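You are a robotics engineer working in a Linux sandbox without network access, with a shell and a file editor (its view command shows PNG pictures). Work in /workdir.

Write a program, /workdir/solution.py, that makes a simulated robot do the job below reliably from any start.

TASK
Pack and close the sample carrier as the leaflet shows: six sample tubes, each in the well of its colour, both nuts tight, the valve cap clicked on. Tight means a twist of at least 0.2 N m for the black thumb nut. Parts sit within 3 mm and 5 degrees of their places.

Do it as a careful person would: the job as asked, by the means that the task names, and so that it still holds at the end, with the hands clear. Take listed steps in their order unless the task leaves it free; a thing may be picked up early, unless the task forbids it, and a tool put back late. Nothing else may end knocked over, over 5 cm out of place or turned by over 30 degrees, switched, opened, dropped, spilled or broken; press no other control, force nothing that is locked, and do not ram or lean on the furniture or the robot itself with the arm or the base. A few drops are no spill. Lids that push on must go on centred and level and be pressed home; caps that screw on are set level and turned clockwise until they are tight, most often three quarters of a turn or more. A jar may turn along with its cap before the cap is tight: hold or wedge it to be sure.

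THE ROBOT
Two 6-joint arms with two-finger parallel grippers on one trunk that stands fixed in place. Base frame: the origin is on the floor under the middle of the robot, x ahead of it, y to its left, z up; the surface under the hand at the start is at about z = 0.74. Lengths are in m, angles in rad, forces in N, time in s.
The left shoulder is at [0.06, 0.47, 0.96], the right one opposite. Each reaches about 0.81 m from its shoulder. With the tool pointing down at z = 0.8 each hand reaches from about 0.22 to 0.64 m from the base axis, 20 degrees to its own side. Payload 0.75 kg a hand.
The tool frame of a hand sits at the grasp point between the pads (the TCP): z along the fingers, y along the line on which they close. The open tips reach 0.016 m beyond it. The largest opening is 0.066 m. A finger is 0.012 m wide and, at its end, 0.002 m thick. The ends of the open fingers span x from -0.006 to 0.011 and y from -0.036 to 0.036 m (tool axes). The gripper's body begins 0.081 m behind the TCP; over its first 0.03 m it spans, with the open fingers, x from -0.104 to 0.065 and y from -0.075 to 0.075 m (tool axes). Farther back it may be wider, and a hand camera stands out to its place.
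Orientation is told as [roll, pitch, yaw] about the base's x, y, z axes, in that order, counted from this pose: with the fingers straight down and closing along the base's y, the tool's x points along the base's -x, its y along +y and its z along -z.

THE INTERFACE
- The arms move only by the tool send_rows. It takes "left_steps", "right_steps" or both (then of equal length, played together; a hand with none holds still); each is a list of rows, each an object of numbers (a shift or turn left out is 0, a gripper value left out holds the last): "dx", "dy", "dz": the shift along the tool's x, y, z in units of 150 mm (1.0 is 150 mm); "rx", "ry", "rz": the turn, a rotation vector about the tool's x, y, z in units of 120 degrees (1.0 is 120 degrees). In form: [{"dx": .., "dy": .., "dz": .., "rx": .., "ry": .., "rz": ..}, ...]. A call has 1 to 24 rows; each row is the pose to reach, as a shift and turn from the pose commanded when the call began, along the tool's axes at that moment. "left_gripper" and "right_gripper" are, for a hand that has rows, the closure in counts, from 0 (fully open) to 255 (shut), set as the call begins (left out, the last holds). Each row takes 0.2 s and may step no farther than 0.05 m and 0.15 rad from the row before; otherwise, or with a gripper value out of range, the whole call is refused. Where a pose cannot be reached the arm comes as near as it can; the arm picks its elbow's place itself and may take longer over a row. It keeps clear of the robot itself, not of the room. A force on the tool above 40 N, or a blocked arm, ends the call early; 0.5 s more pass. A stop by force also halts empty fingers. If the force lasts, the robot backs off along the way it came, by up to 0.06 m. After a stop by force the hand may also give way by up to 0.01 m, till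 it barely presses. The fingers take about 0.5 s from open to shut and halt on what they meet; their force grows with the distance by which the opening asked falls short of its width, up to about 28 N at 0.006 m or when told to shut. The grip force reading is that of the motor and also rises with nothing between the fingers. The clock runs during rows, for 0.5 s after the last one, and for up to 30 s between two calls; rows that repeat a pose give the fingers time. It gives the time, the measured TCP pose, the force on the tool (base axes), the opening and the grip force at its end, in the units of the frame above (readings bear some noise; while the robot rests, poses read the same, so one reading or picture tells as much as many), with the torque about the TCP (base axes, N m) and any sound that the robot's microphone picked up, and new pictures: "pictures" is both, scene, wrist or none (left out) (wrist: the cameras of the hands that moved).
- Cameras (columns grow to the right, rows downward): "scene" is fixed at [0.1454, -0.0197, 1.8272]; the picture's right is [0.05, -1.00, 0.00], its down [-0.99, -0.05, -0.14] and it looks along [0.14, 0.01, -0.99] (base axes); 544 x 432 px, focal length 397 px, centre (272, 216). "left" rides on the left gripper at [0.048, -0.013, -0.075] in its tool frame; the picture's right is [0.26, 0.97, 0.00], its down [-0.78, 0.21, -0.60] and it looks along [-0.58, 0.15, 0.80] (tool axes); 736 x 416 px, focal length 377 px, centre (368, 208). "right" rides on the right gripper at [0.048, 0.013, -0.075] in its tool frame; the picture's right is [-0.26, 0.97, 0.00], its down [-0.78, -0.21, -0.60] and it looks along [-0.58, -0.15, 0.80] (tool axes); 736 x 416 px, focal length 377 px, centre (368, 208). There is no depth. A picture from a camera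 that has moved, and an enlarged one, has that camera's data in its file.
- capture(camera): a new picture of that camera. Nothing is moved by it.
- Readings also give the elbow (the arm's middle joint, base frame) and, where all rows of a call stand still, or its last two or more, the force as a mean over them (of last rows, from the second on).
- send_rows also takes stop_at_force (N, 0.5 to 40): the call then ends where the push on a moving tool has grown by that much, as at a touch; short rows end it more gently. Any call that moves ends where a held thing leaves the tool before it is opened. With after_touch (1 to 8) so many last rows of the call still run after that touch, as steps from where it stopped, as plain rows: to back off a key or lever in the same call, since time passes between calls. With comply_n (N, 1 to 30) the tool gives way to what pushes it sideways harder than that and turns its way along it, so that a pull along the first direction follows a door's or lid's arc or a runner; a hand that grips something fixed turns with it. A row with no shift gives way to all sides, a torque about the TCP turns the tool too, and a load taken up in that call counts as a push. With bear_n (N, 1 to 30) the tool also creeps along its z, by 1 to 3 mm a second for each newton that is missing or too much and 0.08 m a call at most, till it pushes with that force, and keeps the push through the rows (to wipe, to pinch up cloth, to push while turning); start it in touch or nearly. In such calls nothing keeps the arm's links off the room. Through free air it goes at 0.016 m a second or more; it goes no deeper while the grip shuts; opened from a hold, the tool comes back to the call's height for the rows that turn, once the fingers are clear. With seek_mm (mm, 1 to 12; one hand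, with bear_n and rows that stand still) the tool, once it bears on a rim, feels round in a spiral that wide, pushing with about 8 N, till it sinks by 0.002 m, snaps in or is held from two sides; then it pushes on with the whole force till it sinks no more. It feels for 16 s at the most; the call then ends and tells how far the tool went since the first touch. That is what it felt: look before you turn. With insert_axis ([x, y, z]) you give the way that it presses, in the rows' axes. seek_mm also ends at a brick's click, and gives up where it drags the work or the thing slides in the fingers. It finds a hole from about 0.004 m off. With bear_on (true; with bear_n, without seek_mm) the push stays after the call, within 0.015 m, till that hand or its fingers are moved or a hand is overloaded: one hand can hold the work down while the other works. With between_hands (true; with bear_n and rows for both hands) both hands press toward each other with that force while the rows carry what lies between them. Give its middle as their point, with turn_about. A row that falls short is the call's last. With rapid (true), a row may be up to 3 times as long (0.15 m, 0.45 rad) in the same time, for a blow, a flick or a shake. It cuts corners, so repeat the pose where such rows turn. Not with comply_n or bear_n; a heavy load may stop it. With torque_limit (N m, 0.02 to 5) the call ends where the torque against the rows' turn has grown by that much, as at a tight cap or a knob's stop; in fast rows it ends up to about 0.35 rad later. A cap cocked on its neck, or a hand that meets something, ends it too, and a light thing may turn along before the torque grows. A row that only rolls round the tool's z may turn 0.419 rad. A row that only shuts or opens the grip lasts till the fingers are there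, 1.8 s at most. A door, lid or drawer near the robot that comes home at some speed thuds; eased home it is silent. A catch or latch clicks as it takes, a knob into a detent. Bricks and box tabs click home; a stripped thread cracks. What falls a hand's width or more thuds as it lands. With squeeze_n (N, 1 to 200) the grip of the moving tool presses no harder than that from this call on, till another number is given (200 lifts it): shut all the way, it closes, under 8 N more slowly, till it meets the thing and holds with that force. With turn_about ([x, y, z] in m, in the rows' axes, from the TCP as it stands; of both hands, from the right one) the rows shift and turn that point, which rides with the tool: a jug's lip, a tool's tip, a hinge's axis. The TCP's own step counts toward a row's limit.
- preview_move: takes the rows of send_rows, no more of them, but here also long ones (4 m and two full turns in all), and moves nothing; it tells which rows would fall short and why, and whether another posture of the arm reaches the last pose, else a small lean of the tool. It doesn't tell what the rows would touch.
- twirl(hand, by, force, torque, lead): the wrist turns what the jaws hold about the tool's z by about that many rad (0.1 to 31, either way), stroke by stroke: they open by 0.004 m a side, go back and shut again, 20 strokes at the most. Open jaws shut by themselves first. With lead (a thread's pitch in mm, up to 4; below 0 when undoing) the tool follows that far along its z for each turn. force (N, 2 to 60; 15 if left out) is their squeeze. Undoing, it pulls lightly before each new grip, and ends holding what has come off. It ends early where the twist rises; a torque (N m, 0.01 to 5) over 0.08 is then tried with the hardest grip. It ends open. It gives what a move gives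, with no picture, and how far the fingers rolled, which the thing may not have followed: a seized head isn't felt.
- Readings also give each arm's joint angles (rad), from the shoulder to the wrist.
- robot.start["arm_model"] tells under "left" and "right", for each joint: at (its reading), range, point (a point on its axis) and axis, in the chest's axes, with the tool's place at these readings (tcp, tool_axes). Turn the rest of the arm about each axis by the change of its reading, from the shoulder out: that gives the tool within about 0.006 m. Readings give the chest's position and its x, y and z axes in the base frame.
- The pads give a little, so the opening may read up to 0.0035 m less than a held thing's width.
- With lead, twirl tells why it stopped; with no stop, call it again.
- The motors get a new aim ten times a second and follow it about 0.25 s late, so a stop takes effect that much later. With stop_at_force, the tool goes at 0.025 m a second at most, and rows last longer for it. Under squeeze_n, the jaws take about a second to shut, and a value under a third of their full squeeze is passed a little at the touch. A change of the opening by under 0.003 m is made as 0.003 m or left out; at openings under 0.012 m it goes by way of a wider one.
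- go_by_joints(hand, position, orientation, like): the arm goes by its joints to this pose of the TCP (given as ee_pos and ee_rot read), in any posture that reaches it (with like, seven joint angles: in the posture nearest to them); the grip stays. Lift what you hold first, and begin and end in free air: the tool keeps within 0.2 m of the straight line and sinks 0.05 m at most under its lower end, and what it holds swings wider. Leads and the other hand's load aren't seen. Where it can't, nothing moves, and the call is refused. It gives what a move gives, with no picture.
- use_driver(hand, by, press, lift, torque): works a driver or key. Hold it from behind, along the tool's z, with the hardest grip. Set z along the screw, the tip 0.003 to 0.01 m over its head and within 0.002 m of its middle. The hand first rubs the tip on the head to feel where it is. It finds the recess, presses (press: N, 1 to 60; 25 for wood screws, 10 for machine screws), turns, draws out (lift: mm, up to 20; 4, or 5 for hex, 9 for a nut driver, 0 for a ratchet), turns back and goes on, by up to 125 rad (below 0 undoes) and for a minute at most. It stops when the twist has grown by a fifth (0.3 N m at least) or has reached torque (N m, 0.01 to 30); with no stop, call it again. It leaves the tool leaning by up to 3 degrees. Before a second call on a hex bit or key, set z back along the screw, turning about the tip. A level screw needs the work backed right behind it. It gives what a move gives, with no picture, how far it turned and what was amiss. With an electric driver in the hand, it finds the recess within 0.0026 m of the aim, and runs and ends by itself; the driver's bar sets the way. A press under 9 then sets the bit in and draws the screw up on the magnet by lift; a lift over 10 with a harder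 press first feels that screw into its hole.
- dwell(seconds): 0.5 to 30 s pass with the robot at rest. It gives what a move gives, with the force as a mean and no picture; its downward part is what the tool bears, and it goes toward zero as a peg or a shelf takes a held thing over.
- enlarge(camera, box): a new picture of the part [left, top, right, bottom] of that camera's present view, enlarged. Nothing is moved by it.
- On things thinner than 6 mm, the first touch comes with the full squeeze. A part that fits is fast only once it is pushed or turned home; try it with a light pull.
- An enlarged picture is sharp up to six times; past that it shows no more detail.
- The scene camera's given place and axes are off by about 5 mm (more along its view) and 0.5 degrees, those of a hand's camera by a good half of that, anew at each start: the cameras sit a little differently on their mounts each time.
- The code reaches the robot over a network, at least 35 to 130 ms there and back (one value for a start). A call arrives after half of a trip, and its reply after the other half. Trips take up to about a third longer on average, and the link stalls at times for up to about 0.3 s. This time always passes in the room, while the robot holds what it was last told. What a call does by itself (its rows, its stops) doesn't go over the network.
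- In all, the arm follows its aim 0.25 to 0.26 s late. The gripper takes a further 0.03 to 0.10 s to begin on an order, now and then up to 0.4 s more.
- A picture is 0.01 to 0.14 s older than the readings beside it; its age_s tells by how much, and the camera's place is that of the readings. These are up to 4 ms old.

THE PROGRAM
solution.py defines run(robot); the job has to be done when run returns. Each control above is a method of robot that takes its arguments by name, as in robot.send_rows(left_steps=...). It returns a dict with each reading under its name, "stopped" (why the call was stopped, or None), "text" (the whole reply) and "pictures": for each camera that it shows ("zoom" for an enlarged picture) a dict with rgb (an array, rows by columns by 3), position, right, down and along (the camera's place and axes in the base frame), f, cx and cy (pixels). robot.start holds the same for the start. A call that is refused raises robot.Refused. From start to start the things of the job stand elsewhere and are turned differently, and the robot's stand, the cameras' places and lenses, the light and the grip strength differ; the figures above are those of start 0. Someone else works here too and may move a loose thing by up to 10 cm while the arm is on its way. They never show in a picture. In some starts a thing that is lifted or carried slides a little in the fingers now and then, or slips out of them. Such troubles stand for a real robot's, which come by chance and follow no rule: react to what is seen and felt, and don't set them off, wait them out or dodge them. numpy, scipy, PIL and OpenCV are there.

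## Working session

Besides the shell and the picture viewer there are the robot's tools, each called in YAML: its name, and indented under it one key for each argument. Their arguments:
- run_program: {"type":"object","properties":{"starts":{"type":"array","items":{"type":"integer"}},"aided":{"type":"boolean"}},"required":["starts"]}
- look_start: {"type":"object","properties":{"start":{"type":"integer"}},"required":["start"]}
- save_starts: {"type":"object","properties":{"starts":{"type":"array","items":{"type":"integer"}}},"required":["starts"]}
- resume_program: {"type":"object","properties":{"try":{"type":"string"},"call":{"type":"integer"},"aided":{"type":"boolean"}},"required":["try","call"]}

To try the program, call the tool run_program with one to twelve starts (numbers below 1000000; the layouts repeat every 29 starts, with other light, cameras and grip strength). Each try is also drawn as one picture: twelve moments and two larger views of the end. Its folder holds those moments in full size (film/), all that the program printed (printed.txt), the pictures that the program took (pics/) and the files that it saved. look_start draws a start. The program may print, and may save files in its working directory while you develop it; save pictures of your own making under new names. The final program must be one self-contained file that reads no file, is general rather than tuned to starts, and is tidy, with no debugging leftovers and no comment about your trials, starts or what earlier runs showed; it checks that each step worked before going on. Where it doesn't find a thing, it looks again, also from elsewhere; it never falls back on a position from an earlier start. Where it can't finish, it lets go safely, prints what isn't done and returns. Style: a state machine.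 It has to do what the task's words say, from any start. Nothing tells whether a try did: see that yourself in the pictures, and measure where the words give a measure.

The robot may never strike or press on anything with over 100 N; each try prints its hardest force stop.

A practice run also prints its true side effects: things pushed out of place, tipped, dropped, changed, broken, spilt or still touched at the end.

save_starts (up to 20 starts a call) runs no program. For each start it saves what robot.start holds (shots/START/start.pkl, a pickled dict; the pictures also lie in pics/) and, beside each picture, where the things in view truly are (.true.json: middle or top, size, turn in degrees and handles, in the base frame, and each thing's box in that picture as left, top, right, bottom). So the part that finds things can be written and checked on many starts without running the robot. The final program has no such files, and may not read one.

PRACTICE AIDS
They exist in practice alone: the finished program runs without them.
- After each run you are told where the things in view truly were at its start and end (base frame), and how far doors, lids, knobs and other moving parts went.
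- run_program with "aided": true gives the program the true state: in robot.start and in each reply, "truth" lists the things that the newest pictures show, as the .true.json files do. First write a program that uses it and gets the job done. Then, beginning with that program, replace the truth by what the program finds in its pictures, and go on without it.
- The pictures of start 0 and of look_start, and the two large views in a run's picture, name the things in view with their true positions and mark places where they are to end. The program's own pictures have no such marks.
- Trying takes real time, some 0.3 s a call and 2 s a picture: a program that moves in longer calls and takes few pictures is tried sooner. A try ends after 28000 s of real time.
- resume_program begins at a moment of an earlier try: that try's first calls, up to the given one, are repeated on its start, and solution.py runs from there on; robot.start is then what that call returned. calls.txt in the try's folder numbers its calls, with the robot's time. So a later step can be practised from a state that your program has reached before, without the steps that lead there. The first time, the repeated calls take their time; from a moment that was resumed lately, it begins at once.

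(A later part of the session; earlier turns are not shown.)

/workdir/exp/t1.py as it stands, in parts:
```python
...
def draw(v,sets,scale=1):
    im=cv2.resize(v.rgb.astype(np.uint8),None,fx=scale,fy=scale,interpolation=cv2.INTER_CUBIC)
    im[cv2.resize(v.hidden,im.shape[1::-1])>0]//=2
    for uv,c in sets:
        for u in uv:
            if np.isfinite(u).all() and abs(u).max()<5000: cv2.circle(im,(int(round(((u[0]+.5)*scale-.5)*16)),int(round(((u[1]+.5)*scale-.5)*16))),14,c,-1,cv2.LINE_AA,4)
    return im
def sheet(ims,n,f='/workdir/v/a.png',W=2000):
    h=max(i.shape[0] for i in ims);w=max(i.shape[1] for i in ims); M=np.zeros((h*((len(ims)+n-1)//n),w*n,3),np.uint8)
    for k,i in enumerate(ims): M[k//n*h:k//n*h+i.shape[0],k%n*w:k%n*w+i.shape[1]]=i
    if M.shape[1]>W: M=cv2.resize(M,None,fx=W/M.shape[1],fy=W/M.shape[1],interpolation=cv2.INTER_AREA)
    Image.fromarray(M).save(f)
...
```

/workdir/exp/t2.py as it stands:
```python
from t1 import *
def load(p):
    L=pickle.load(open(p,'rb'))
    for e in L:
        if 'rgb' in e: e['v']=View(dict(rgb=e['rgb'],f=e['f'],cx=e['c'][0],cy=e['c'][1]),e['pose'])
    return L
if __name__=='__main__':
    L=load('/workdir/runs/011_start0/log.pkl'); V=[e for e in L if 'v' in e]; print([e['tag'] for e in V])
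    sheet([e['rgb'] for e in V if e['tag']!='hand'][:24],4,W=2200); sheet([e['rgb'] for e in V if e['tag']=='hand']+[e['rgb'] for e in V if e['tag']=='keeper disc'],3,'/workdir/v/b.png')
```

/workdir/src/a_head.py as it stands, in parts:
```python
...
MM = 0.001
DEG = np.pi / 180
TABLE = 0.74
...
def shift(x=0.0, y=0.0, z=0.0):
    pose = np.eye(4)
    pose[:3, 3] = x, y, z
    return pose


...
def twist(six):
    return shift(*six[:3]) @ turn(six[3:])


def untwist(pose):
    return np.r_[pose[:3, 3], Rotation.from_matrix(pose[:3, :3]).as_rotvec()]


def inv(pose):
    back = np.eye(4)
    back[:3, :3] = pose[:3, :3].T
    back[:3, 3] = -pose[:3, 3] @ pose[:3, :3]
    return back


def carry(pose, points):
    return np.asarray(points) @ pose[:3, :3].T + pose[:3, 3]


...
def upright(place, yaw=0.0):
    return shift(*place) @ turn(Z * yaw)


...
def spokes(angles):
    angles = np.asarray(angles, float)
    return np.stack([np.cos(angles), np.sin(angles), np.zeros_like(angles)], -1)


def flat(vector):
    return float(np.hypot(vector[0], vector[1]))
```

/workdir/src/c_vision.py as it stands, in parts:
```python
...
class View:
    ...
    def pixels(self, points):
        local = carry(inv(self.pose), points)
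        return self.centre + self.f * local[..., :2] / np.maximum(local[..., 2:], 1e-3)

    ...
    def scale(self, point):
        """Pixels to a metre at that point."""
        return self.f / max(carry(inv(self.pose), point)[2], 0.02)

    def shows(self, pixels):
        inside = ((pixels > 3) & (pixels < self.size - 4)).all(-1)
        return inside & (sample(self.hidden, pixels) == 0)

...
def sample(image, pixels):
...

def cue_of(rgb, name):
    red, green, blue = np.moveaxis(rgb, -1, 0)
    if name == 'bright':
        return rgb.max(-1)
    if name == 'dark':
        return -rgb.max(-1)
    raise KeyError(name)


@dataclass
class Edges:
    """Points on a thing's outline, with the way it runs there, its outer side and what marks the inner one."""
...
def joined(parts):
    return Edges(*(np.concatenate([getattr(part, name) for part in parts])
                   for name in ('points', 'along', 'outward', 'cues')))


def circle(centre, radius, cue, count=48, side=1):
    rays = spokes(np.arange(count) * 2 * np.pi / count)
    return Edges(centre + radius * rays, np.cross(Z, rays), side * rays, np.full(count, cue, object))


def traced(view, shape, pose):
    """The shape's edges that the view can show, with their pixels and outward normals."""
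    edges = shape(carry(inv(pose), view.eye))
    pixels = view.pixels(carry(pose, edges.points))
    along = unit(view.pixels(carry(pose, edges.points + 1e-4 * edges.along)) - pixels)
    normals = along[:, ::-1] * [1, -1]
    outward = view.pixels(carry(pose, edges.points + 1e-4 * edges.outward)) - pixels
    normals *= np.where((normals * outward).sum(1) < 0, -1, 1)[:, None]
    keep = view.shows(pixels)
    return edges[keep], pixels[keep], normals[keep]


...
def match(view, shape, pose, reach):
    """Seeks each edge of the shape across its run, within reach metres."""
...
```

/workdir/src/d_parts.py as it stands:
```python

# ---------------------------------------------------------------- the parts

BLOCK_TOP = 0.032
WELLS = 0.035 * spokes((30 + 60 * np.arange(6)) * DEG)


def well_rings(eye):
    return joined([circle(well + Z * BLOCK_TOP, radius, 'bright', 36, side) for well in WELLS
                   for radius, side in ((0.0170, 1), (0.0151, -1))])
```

View /workdir/v/a.png

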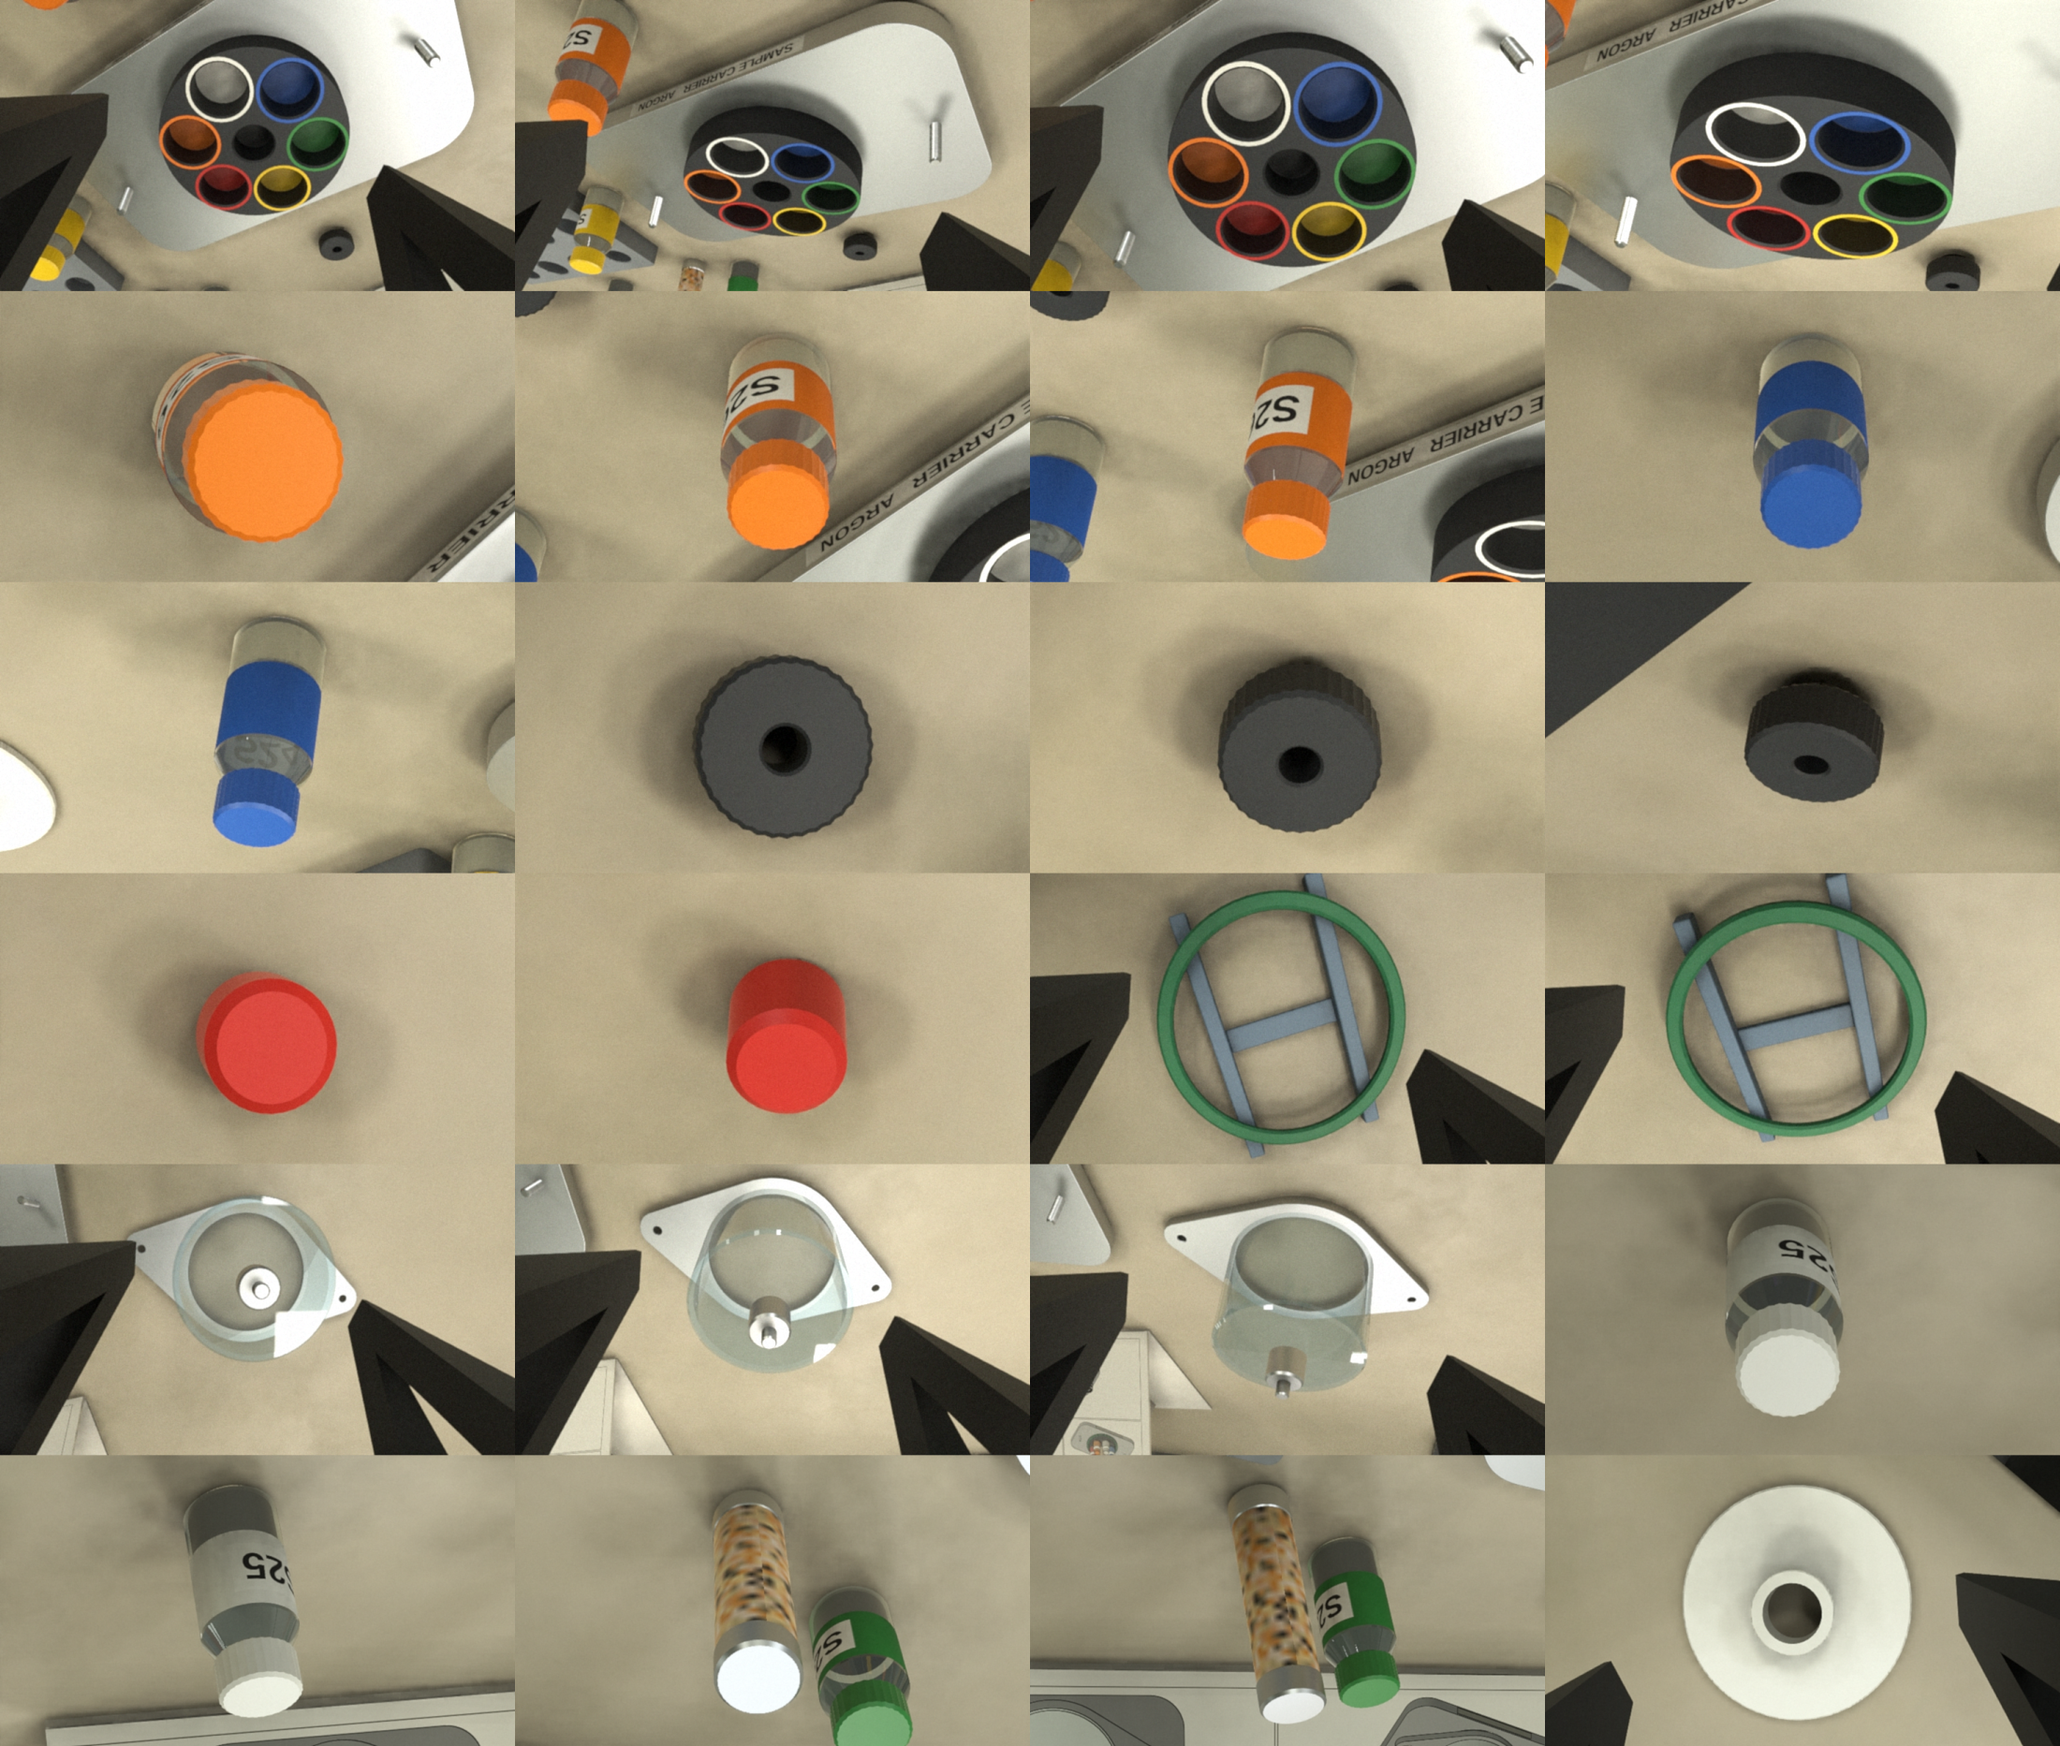

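View /workdir/v/b.png

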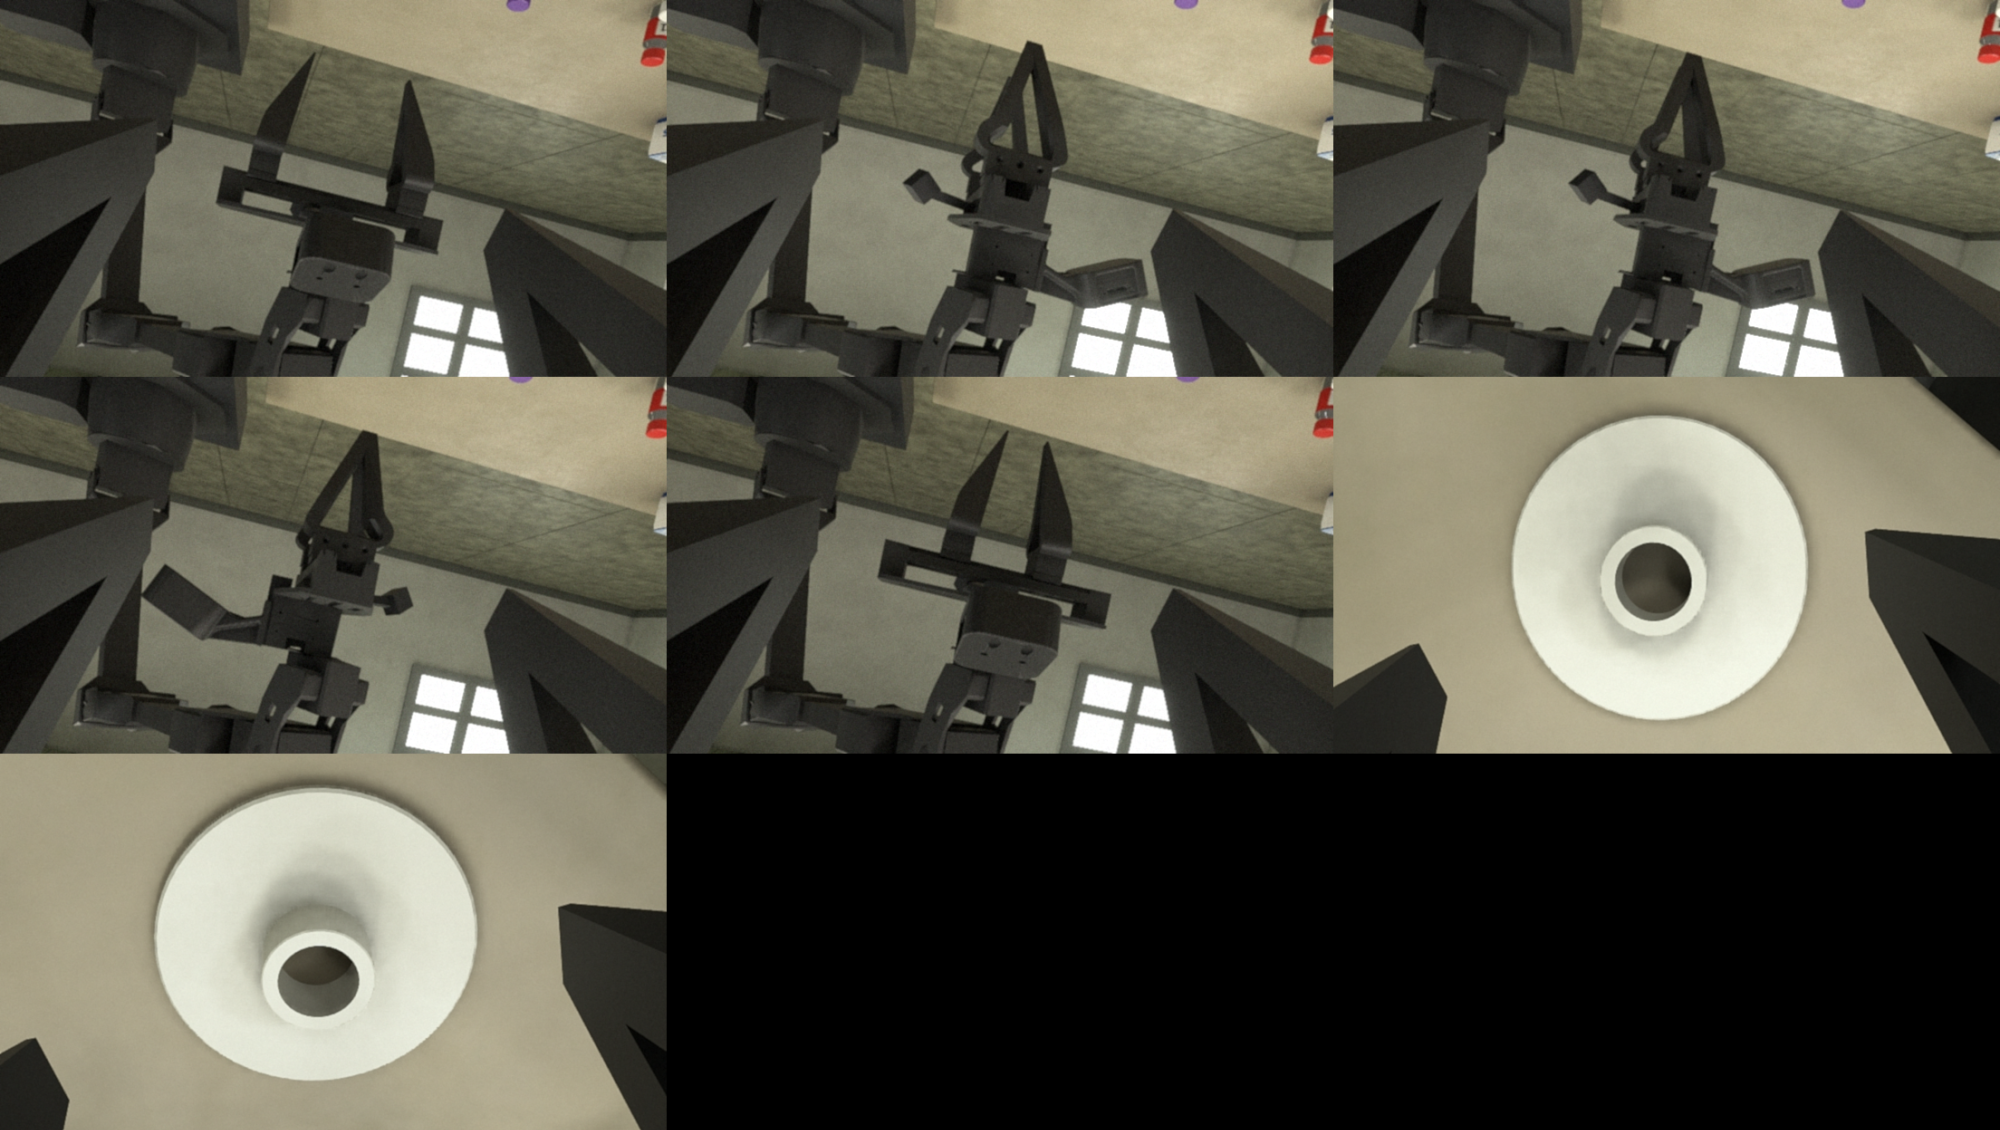

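```bash
cd /workdir; python3 - <<'E'
s=open('src/c_vision.py').read()
a=s.index('def cue_of'); b=s.index('@dataclass\nclass Edges')
s=s[:a]+'''MIXES = dict(red=(1, -1, 0), orange=(0.8, 0, -1), yellow=(0.3, 0.5, -1), green=(-1.2, 1.2, 0), blue=(-1, 0, 1),
             white=(-0.3, 0, 1.3), dark=(-0.3, -0.4, -0.3))


def cue_of(rgb, name):
    if name == 'any':
        return rgb
    return rgb.max(-1) if name == 'bright' else rgb @ np.float32(MIXES[name])


'''+s[b:]
a=s.index('def circle'); b=s.index('def traced')
s=s[:a]+'''def circle(centre, radius, cue, side=1):
    count = int(np.clip(radius / (0.4 * MM), 16, 90))
    rays = spokes(np.arange(count) * 2 * np.pi / count)
    return Edges(centre + radius * rays, np.cross(Z, rays), side * rays, np.full(count, cue, object))


def band(eye, radius, low, high, cue, closed='', at=0 * Z):
    """The outline of a cylinder's wall, and of its 'top' and 'bottom' where these look the same."""
    eye, parts = eye - at, []
    for end, height, way in (('top', high, 1), ('bottom', low, -1)):
        rim = circle(at + Z * height, radius, cue)
        facing = rim.outward @ eye > radius
        if end in closed and way * (eye[2] - height) > 0:
            parts.append(rim[~facing])
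        else:
            rim.outward[:] = way * Z
            parts.append(rim[facing])
    if flat(eye) > 1.3 * radius:
        count = int(np.clip((high - low) / (1.2 * MM), 3, 24))
        rays = np.repeat(spokes(np.arctan2(eye[1], eye[0]) + np.arccos(radius / flat(eye)) * np.array([1, -1])), count, 0)
        heights = np.tile(np.linspace(low, high, count + 2)[1:-1], 2)
        parts.append(Edges(at + radius * rays + heights[:, None] * Z, Z + 0 * rays, rays, np.full(2 * count, cue, object)))
    return joined(parts)


def rounded(discs, height, cue):
    """The outline of a belt round discs (x, y, radius), which are listed anticlockwise."""
    discs, parts = np.array(discs), []
    runs = np.roll(discs, -1, 0) - discs
    normals = np.arctan2(runs[:, 1], runs[:, 0]) - np.arccos(-runs[:, 2] / np.hypot(runs[:, 0], runs[:, 1]))
    for disc, run, before, after in zip(discs, runs, np.roll(normals, 1), normals):
        arc = (after - before) % (2 * np.pi)
        bend, straight = int(arc * disc[2] / (2.5 * MM)), int(flat(run) / (4 * MM))
        rays = spokes(np.r_[before + arc * np.arange(bend) / bend, [after] * straight])
        moved = disc + np.r_[[0] * bend, np.arange(straight) / straight][:, None] * run
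        points = np.c_[moved[:, :2], [height] * len(rays)] + moved[:, 2:] * rays
        parts.append(Edges(points, np.cross(Z, rays), rays, np.full(len(rays), cue, object)))
    return joined(parts)


def crosses(points, eye, posts):
    """Whether the line from each point to the eye goes through one of the posts (x, y, radius, low, high)."""
    rays, blocked = eye - points, np.zeros(len(points), bool)
    rise = np.where(abs(rays[:, 2]) < 1e-9, 1e-9, rays[:, 2])
    for x, y, radius, low, high in posts:
        ends = np.sort([(low - points[:, 2]) / rise, (high - points[:, 2]) / rise], 0)
        first, last = np.maximum(ends[0], 0), np.minimum(ends[1], 1)
        apart = points[:, :2] - [x, y]
        nearest = np.clip(-(apart * rays[:, :2]).sum(1) / (np.square(rays[:, :2]).sum(1) + 1e-12), first, last)
        blocked |= (first < last) & (np.linalg.norm(apart + nearest[:, None] * rays[:, :2], axis=1) < radius)
    return blocked


def in_sight(eye, parts, posts):
    edges = joined(parts)
    return edges[~crosses(edges.points, eye, posts)]


'''+s[b:]
open('src/c_vision.py','w').write(s)
s=open('src/d_parts.py').read()
s=s.replace("'bright', 36, side","'bright', side")
open('src/d_parts.py','w').write(s)
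E
cat > exp/t3.py <<'E'
from t2 import *
L=load('/workdir/runs/011_start0/log.pkl'); base=L[0]['base']; T0=[e for e in L if e['tag']=='base' and 'T' in e][0]['T']
G=base@inv(T0)
def post(r,a,b,x=0,y=0): return (x,y,r-.0004,a+.0003,b-.0003)
def tube(c):
    return lambda d:lambda e: in_sight(e,[band(e,d['rc'],d['c0'],d['c1'],c,'top'),band(e,d['rl'],d['l0'],d['l1'],c),circle(Z*d['top'],d['rt'],'any')[0:0]],[post(d['rc'],d['c0'],d['c1']),post(d['rl'],0,d['l1'])])
td=dict(rc=10.5,c0=50,c1=61.5,rl=13.5,l0=15,l1=39,top=62,rt=10)
S={'orange sample tube':(tube('orange'),td,['c1']),'blue sample tube':(tube('blue'),td,['c1']),'white sample tube':(tube('any'),td,['c1']),
'black thumb nut':(lambda d:lambda e: in_sight(e,[band(e,d['r'],d['z0'],d['z1'],'dark','top'),circle(Z*d['top'],d['h'],'dark')],[post(d['r'],d['z0'],d['z1'])]),dict(r=12.7,z0=4.5,z1=13.5,top=14,h=3.6),['top']),
'valve cap':(lambda d:lambda e: in_sight(e,[band(e,d['r'],d['z0'],d['z1'],'red','top'),circle(Z*d['top'],d['h'],'any')],[post(d['r'],d['z0'],d['z1'])]),dict(r=8.5,z0=0,z1=14.5,top=16,h=7),['top']),
'desiccant cartridge':(lambda d:lambda e: in_sight(e,[band(e,d['r'],d['z0'],d['z1'],'any'),band(e,d['rc'],d['z1'],d['c1'],'any','top'),band(e,d['rc'],d['c0'],d['z0'],'any'),circle(Z*d['top'],d['h'],'any')],[post(d['r'],0,d['c1'])]),dict(r=10.5,z0=8,z1=76,top=84,h=10,rc=11,c0=.5,c1=83.2),['top']),
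'keeper disc':(lambda d:lambda e: in_sight(e,[circle(Z*d['z'],d['r'],'white'),circle(Z*d['top'],d['rh'],'any'),circle(Z*d['top'],d['ri'],'dark')],[post(d['rh'],0,d['top'])]),dict(r=47,z=3,top=19,rh=16.5,ri=12),['top']),
'gasket ring':(lambda d:lambda e: joined([band(e,d['ro'],d['z0'],d['z1'],'green','top'),circle(Z*d['z1'],d['ri'],'green',-1)[circle(Z,1,'').outward[:1].sum(1)[:0].astype(int)],inner(e,d)]),dict(ro=60,ri=53,z0=1,z1=5),[]),
'carrier bell':(lambda d:lambda e: in_sight(e,[rounded([(d['s'],0,d['re']),(0,0,d['rm']),(-d['s'],0,d['re']),(0,0,d['rm'])],d['f'],'bright'),*[circle(X*k*d['s']+Z*d['f'],d['h'],'dark') for k in(1,-1)],circle(Z*d['f'],d['ri'],'any'),circle(Z*d['g'],d['rg'],'any'),band(e,d['rb'],d['g'],d['b'],'any','top'),circle(Z*d['b'],d['rb'],'any'),band(e,d['rs'],d['b'],d['top'],'any','top')],[post(d['rb'],d['g'],d['b']),post(d['rs'],d['b'],d['top'])]),dict(s=95,re=14,rm=64,f=6,h=4,ri=53,g=85,rg=57,rb=15,b=107,rs=5,top=121),['s']),
'base':(lambda d:lambda e: in_sight(e,[well_rings(e),rounded([(a*(d['L']-d['rc']),b*(d['W']-d['rc']),d['rc']) for a,b in((1,1),(-1,1),(-1,-1),(1,-1))],d['p'],'any'),band(e,d['rb'],d['p'],d['bt'],'dark','top'),circle(Z*d['bt'],d['ch'],'dark'),*[band(e,d['rs'],d['p'],d['st'],'any','top',X*k*d['s']) for k in(1,-1)]],[post(d['rb'],d['p'],d['bt']-.001)]+[post(d['rs'],d['p'],d['st'],k*d['s']) for k in(1,-1)]),dict(L=114,W=68,rc=28,p=14,rb=52.5,bt=32,ch=12.5,rs=3,st=38,s=95),[])}
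def inner(e,d):
    c=circle(Z*d['z1'],d['ri'],'green',-1); far=c.outward@e>-d['ri']; c.points[far,2]=d['z0']; return c
def fitdims(name,L,G,spec=None,free=(0,1,2)):
    mk,d0,fixed=spec or S[name]; V=[e['v'] for e in L if 'v' in e and(e['tag']==name or name=='base' and e['tag']=='block')]; T=G@[e for e in L if e['tag']==name and 'T' in e][0]['T']
    d={k:v*MM for k,v in d0.items()}; keys=[k for k in d if k not in fixed]; free=list(free)+([5] if name in('base','carrier bell') else [])
    offs=np.zeros((len(V),2))
    for reach in (3,2,1.5,1,.7,.6):
        rows=[];rhs=[];W=[]
        for i,v in enumerate(V):
            eye=carry(inv(T),v.eye); pts,tg,n,w,span=match(v,mk(d),T,reach*MM); base_px=v.pixels(carry(T,pts)); J=[]
            E0=mk(d)(eye); keep=v.shows(v.pixels(carry(T,E0.points)))
            for k in keys:
                E1=mk({**d,k:d[k]+1e-9})(eye); J.append(((v.pixels(carry(T,E1.points[keep]))-base_px)*n).sum(1)/1e-9 if len(E1.points)==len(E0.points) else 0*w)
            for k in free: J.append(((v.pixels(carry(T@twist(np.eye(6)[k]*1e-7),pts))-base_px)*n).sum(1)/1e-7)
            O=np.zeros((len(w),len(V),2)); sc=v.scale(T[:3,3]); O[:,i]=n*sc
            rows.append(np.c_[np.array(J).T,O.reshape(len(w),-1)]/sc); rhs.append(((tg-base_px)*n).sum(1)/sc); W.append(w)
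        A=np.vstack(rows);b=np.concatenate(rhs);w=np.concatenate(W); x=np.zeros(A.shape[1]); pr=np.r_[[1e-3]*(len(keys)+len(free)),[1.5]*2*len(V)]
        for _ in range(6):
            ww=w/(1+((b-A@x)/(reach*MM/4))**2); x=np.linalg.solve(A.T@(A*ww[:,None])+np.diag(pr),A.T@(ww*b))
        for k,dx in zip(keys,x): d[k]+=dx
        s=np.zeros(6); s[free]=x[len(keys):len(keys)+len(free)]; T=T@twist(s)
    T1=G@[e for e in L if e['tag']==name and 'T' in e][0]['T']
    print(name,{k:round(float(v)*1000,2) for k,v in d.items()},'off',untwist(inv(T1)@T)[[0,1,2,5]]*1000,'res',np.round(np.median(abs(b-A@x)[w>.5])*1000,2),'views',x[-2*len(V):]*1000)
    return [draw(v,[(traced(v,mk(d),T)[1],(0,255,255))]) for v in V]
if __name__=='__main__':
    ims=[]
    for n in S: o=fitdims(n,L,G); ims+=o[-1:]+(o[:1]+o[1:2] if n in('carrier bell',) else o[:1] if n=='base' else [])
    sheet(ims,3)
E
cd exp; python3 t3.py
```

```text
orange sample tube {'rc': 11.43, 'c0': 50.74, 'c1': 61.5, 'rl': 13.84, 'l0': 17.28, 'l1': 41.26, 'top': 62.0, 'rt': 10.0} off [ 1.92  3.42 -1.79  0.  ] res 0.06 views [-0.1   0.07 -0.05 -0.15  0.13  0.17]
blue sample tube {'rc': 11.34, 'c0': 50.86, 'c1': 61.5, 'rl': 13.75, 'l0': 17.57, 'l1': 41.41, 'top': 62.0, 'rt': 10.0} off [ 1.73 -2.38 -1.05  0.  ] res 0.04 views [ 0.05  0.03 -0.05  0.01]
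white sample tube {'rc': 10.92, 'c0': 49.8, 'c1': 61.5, 'rl': 12.79, 'l0': 15.91, 'l1': 40.06, 'top': 62.0, 'rt': 10.0} off [ 2.2   2.02 -0.15  0.  ] res 0.16 views [-0.06  0.01  0.05 -0.04]
black thumb nut {'r': 12.92, 'z0': 5.4, 'z1': 13.65, 'top': 14.0, 'h': 3.28} off [ 2.57 -2.11 -1.86  0.  ] res 0.06 views [-0.02 -0.06 -0.22  0.06  0.23  0.03]
valve cap {'r': 8.47, 'z0': 1.9, 'z1': 16.06, 'top': 16.0, 'h': 8.48} off [ 2.49 -2.64 -2.19  0.  ] res 0.01 views [ 0.08  0.01 -0.08 -0.02]
desiccant cartridge {'r': 12.12, 'z0': 11.56, 'z1': 75.43, 'top': 84.0, 'h': 12.31, 'rc': 13.16, 'c0': 2.01, 'c1': 83.19} off [ 1.46 -2.01 -2.33  0.  ] res 0.17 views [ 0.09 -0.02 -0.06  0.03]
keeper disc {'r': 47.13, 'z': 2.89, 'top': 19.0, 'rh': 15.77, 'ri': 11.36} off [ 0.31 -3.05 -1.12  0.  ] res 0.06 views [ 0.07 -0.05  0.02  0.15]
gasket ring {'ro': 59.82, 'ri': 52.56, 'z0': 1.97, 'z1': 3.91} off [ 2.23  4.09 -0.11  0.  ] res 0.06 views [-0.06 -0.02  0.19 -0.03]
carrier bell {'s': 95.0, 're': 13.64, 'rm': 66.01, 'f': 8.73, 'h': 3.18, 'ri': 54.58, 'g': 85.22, 'rg': 57.57, 'rb': 14.45, 'b': 105.92, 'rs': 5.53, 'top': 116.87} off [  0.69   3.1   -2.27 -24.2 ] res 0.22 views [-0.1   0.03  0.05  0.04 -0.16 -0.04]
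base {'L': 113.96, 'W': 68.05, 'rc': 30.18, 'p': 13.61, 'rb': 51.84, 'bt': 31.53, 'ch': 10.89, 'rs': 2.86, 'st': 35.85, 's': 95.11} off [ 0.12  0.38  0.06 -0.89] res 0.09 views [-0.14  0.23 -0.03 -0.06 -0.11  0.09  0.39 -0.12]
```

View /workdir/v/a.png

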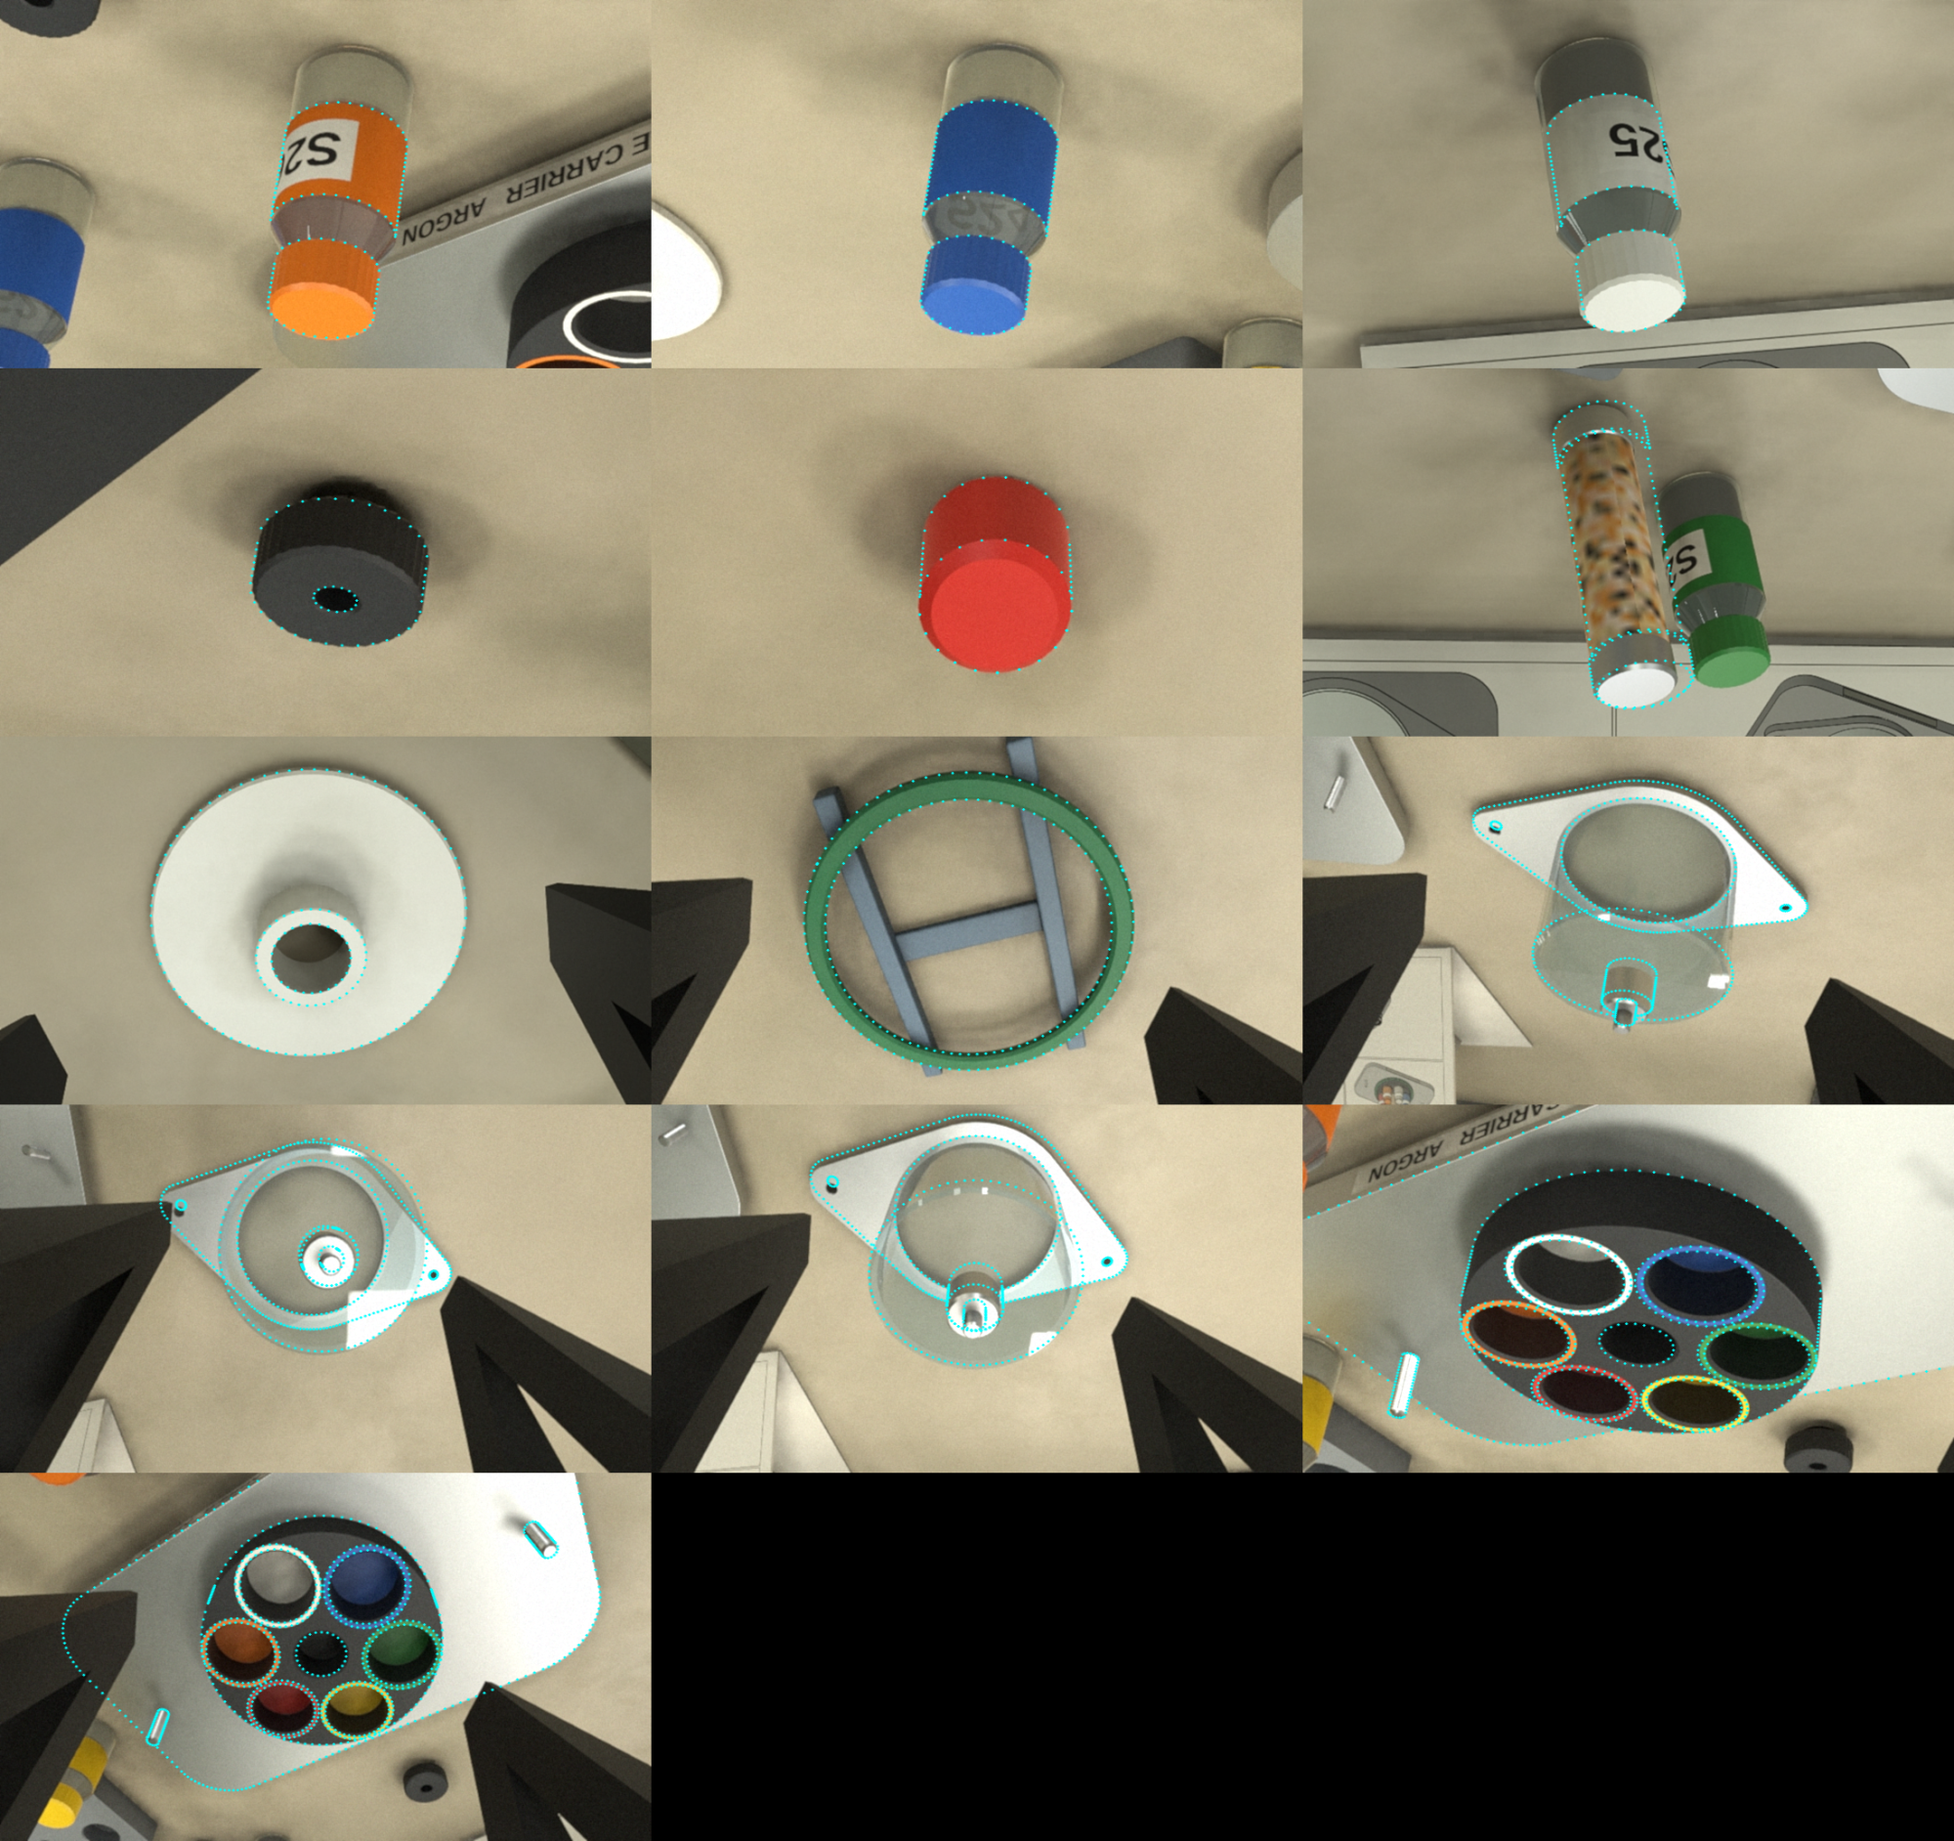

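```bash
cd /workdir/exp; cat > t4.py <<'E'
from t3 import *
G=shift(z=-.002)@base@inv(upright([.45,.095,TABLE],-89*DEG))
ims=[]
td.update(rc=11.3,c0=50.8,rl=13.7,l0=17.4,l1=41.3)
S['valve cap'][1].update(z1=14.5,h=6.9)
for n in ['white sample tube','valve cap','desiccant cartridge','keeper disc','carrier bell']:
    o=fitdims(n,L,G); ims+=o if n=='carrier bell' else o[:1] if n!='desiccant cartridge' else o
hand=[e for e in L if e['tag']=='hand']
def grid(e,ax):
    T=e['T']; u,w=np.meshgrid(np.arange(-140,140,.4)*MM,np.arange(-180,30,.4)*MM); P=np.zeros(u.shape+(3,)); P[...,ax]=u; P[...,2]=w
    im=np.clip(sample(e['v'].rgb,e['v'].pixels(carry(T,P)))*1.8,0,255).astype(np.uint8)
    for k in range(-140,140,20): im[:,int((k+140)/.4)]=(255,255,0) if k else (255,0,0)
    for k in range(-180,30,20): im[int((k+180)/.4)]=(255,255,0) if k else (255,0,0)
    print(carry(inv(T),e['v'].eye)*1000,e['gap']); return im
sheet(ims,3); sheet([grid(hand[0],1),grid(hand[4],1),grid(hand[2],0)],3,'/workdir/v/b.png',2100)
E
python3 t4.py
```

```text
white sample tube {'rc': 11.37, 'c0': 50.63, 'c1': 61.5, 'rl': 13.67, 'l0': 17.07, 'l1': 41.2, 'top': 62.0, 'rt': 10.0} off [ 2.94 -2.24  0.92  0.  ] res 0.07 views [-0.09 -0.    0.09  0.02]
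valve cap {'r': 8.47, 'z0': -1.48, 'z1': 12.68, 'top': 16.0, 'h': 7.91} off [1.21 1.5  3.22 0.  ] res 0.03 views [ 0.07  0.01 -0.07 -0.02]
desiccant cartridge {'r': 10.5, 'z0': 9.93, 'z1': 73.76, 'top': 84.0, 'h': 10.04, 'rc': 10.45, 'c0': 0.24, 'c1': 83.6} off [-1.59  1.24  1.1   0.  ] res 0.09 views [ 0.04 -0.01  0.01 -0.03]
keeper disc {'r': 47.12, 'z': 2.88, 'top': 19.0, 'rh': 15.76, 'ri': 11.36} off [-0.65  2.64  0.92  0.  ] res 0.05 views [ 0.08 -0.05  0.02  0.14]
carrier bell {'s': 95.0, 're': 13.3, 'rm': 65.15, 'f': 7.53, 'h': 2.65, 'ri': 54.56, 'g': 86.81, 'rg': 57.01, 'rb': 13.68, 'b': 107.17, 'rs': 4.73, 'top': 118.2} off [  0.26   0.82   0.71 -21.49] res 0.3 views [ 0.05  0.16  0.06  0.11 -0.07 -0.01]
[-354.75   45.11 -117.53] 0.0661
[-350.72   43.88 -117.94] 0.026
[  44.16  352.3  -117.69] 0.026
```

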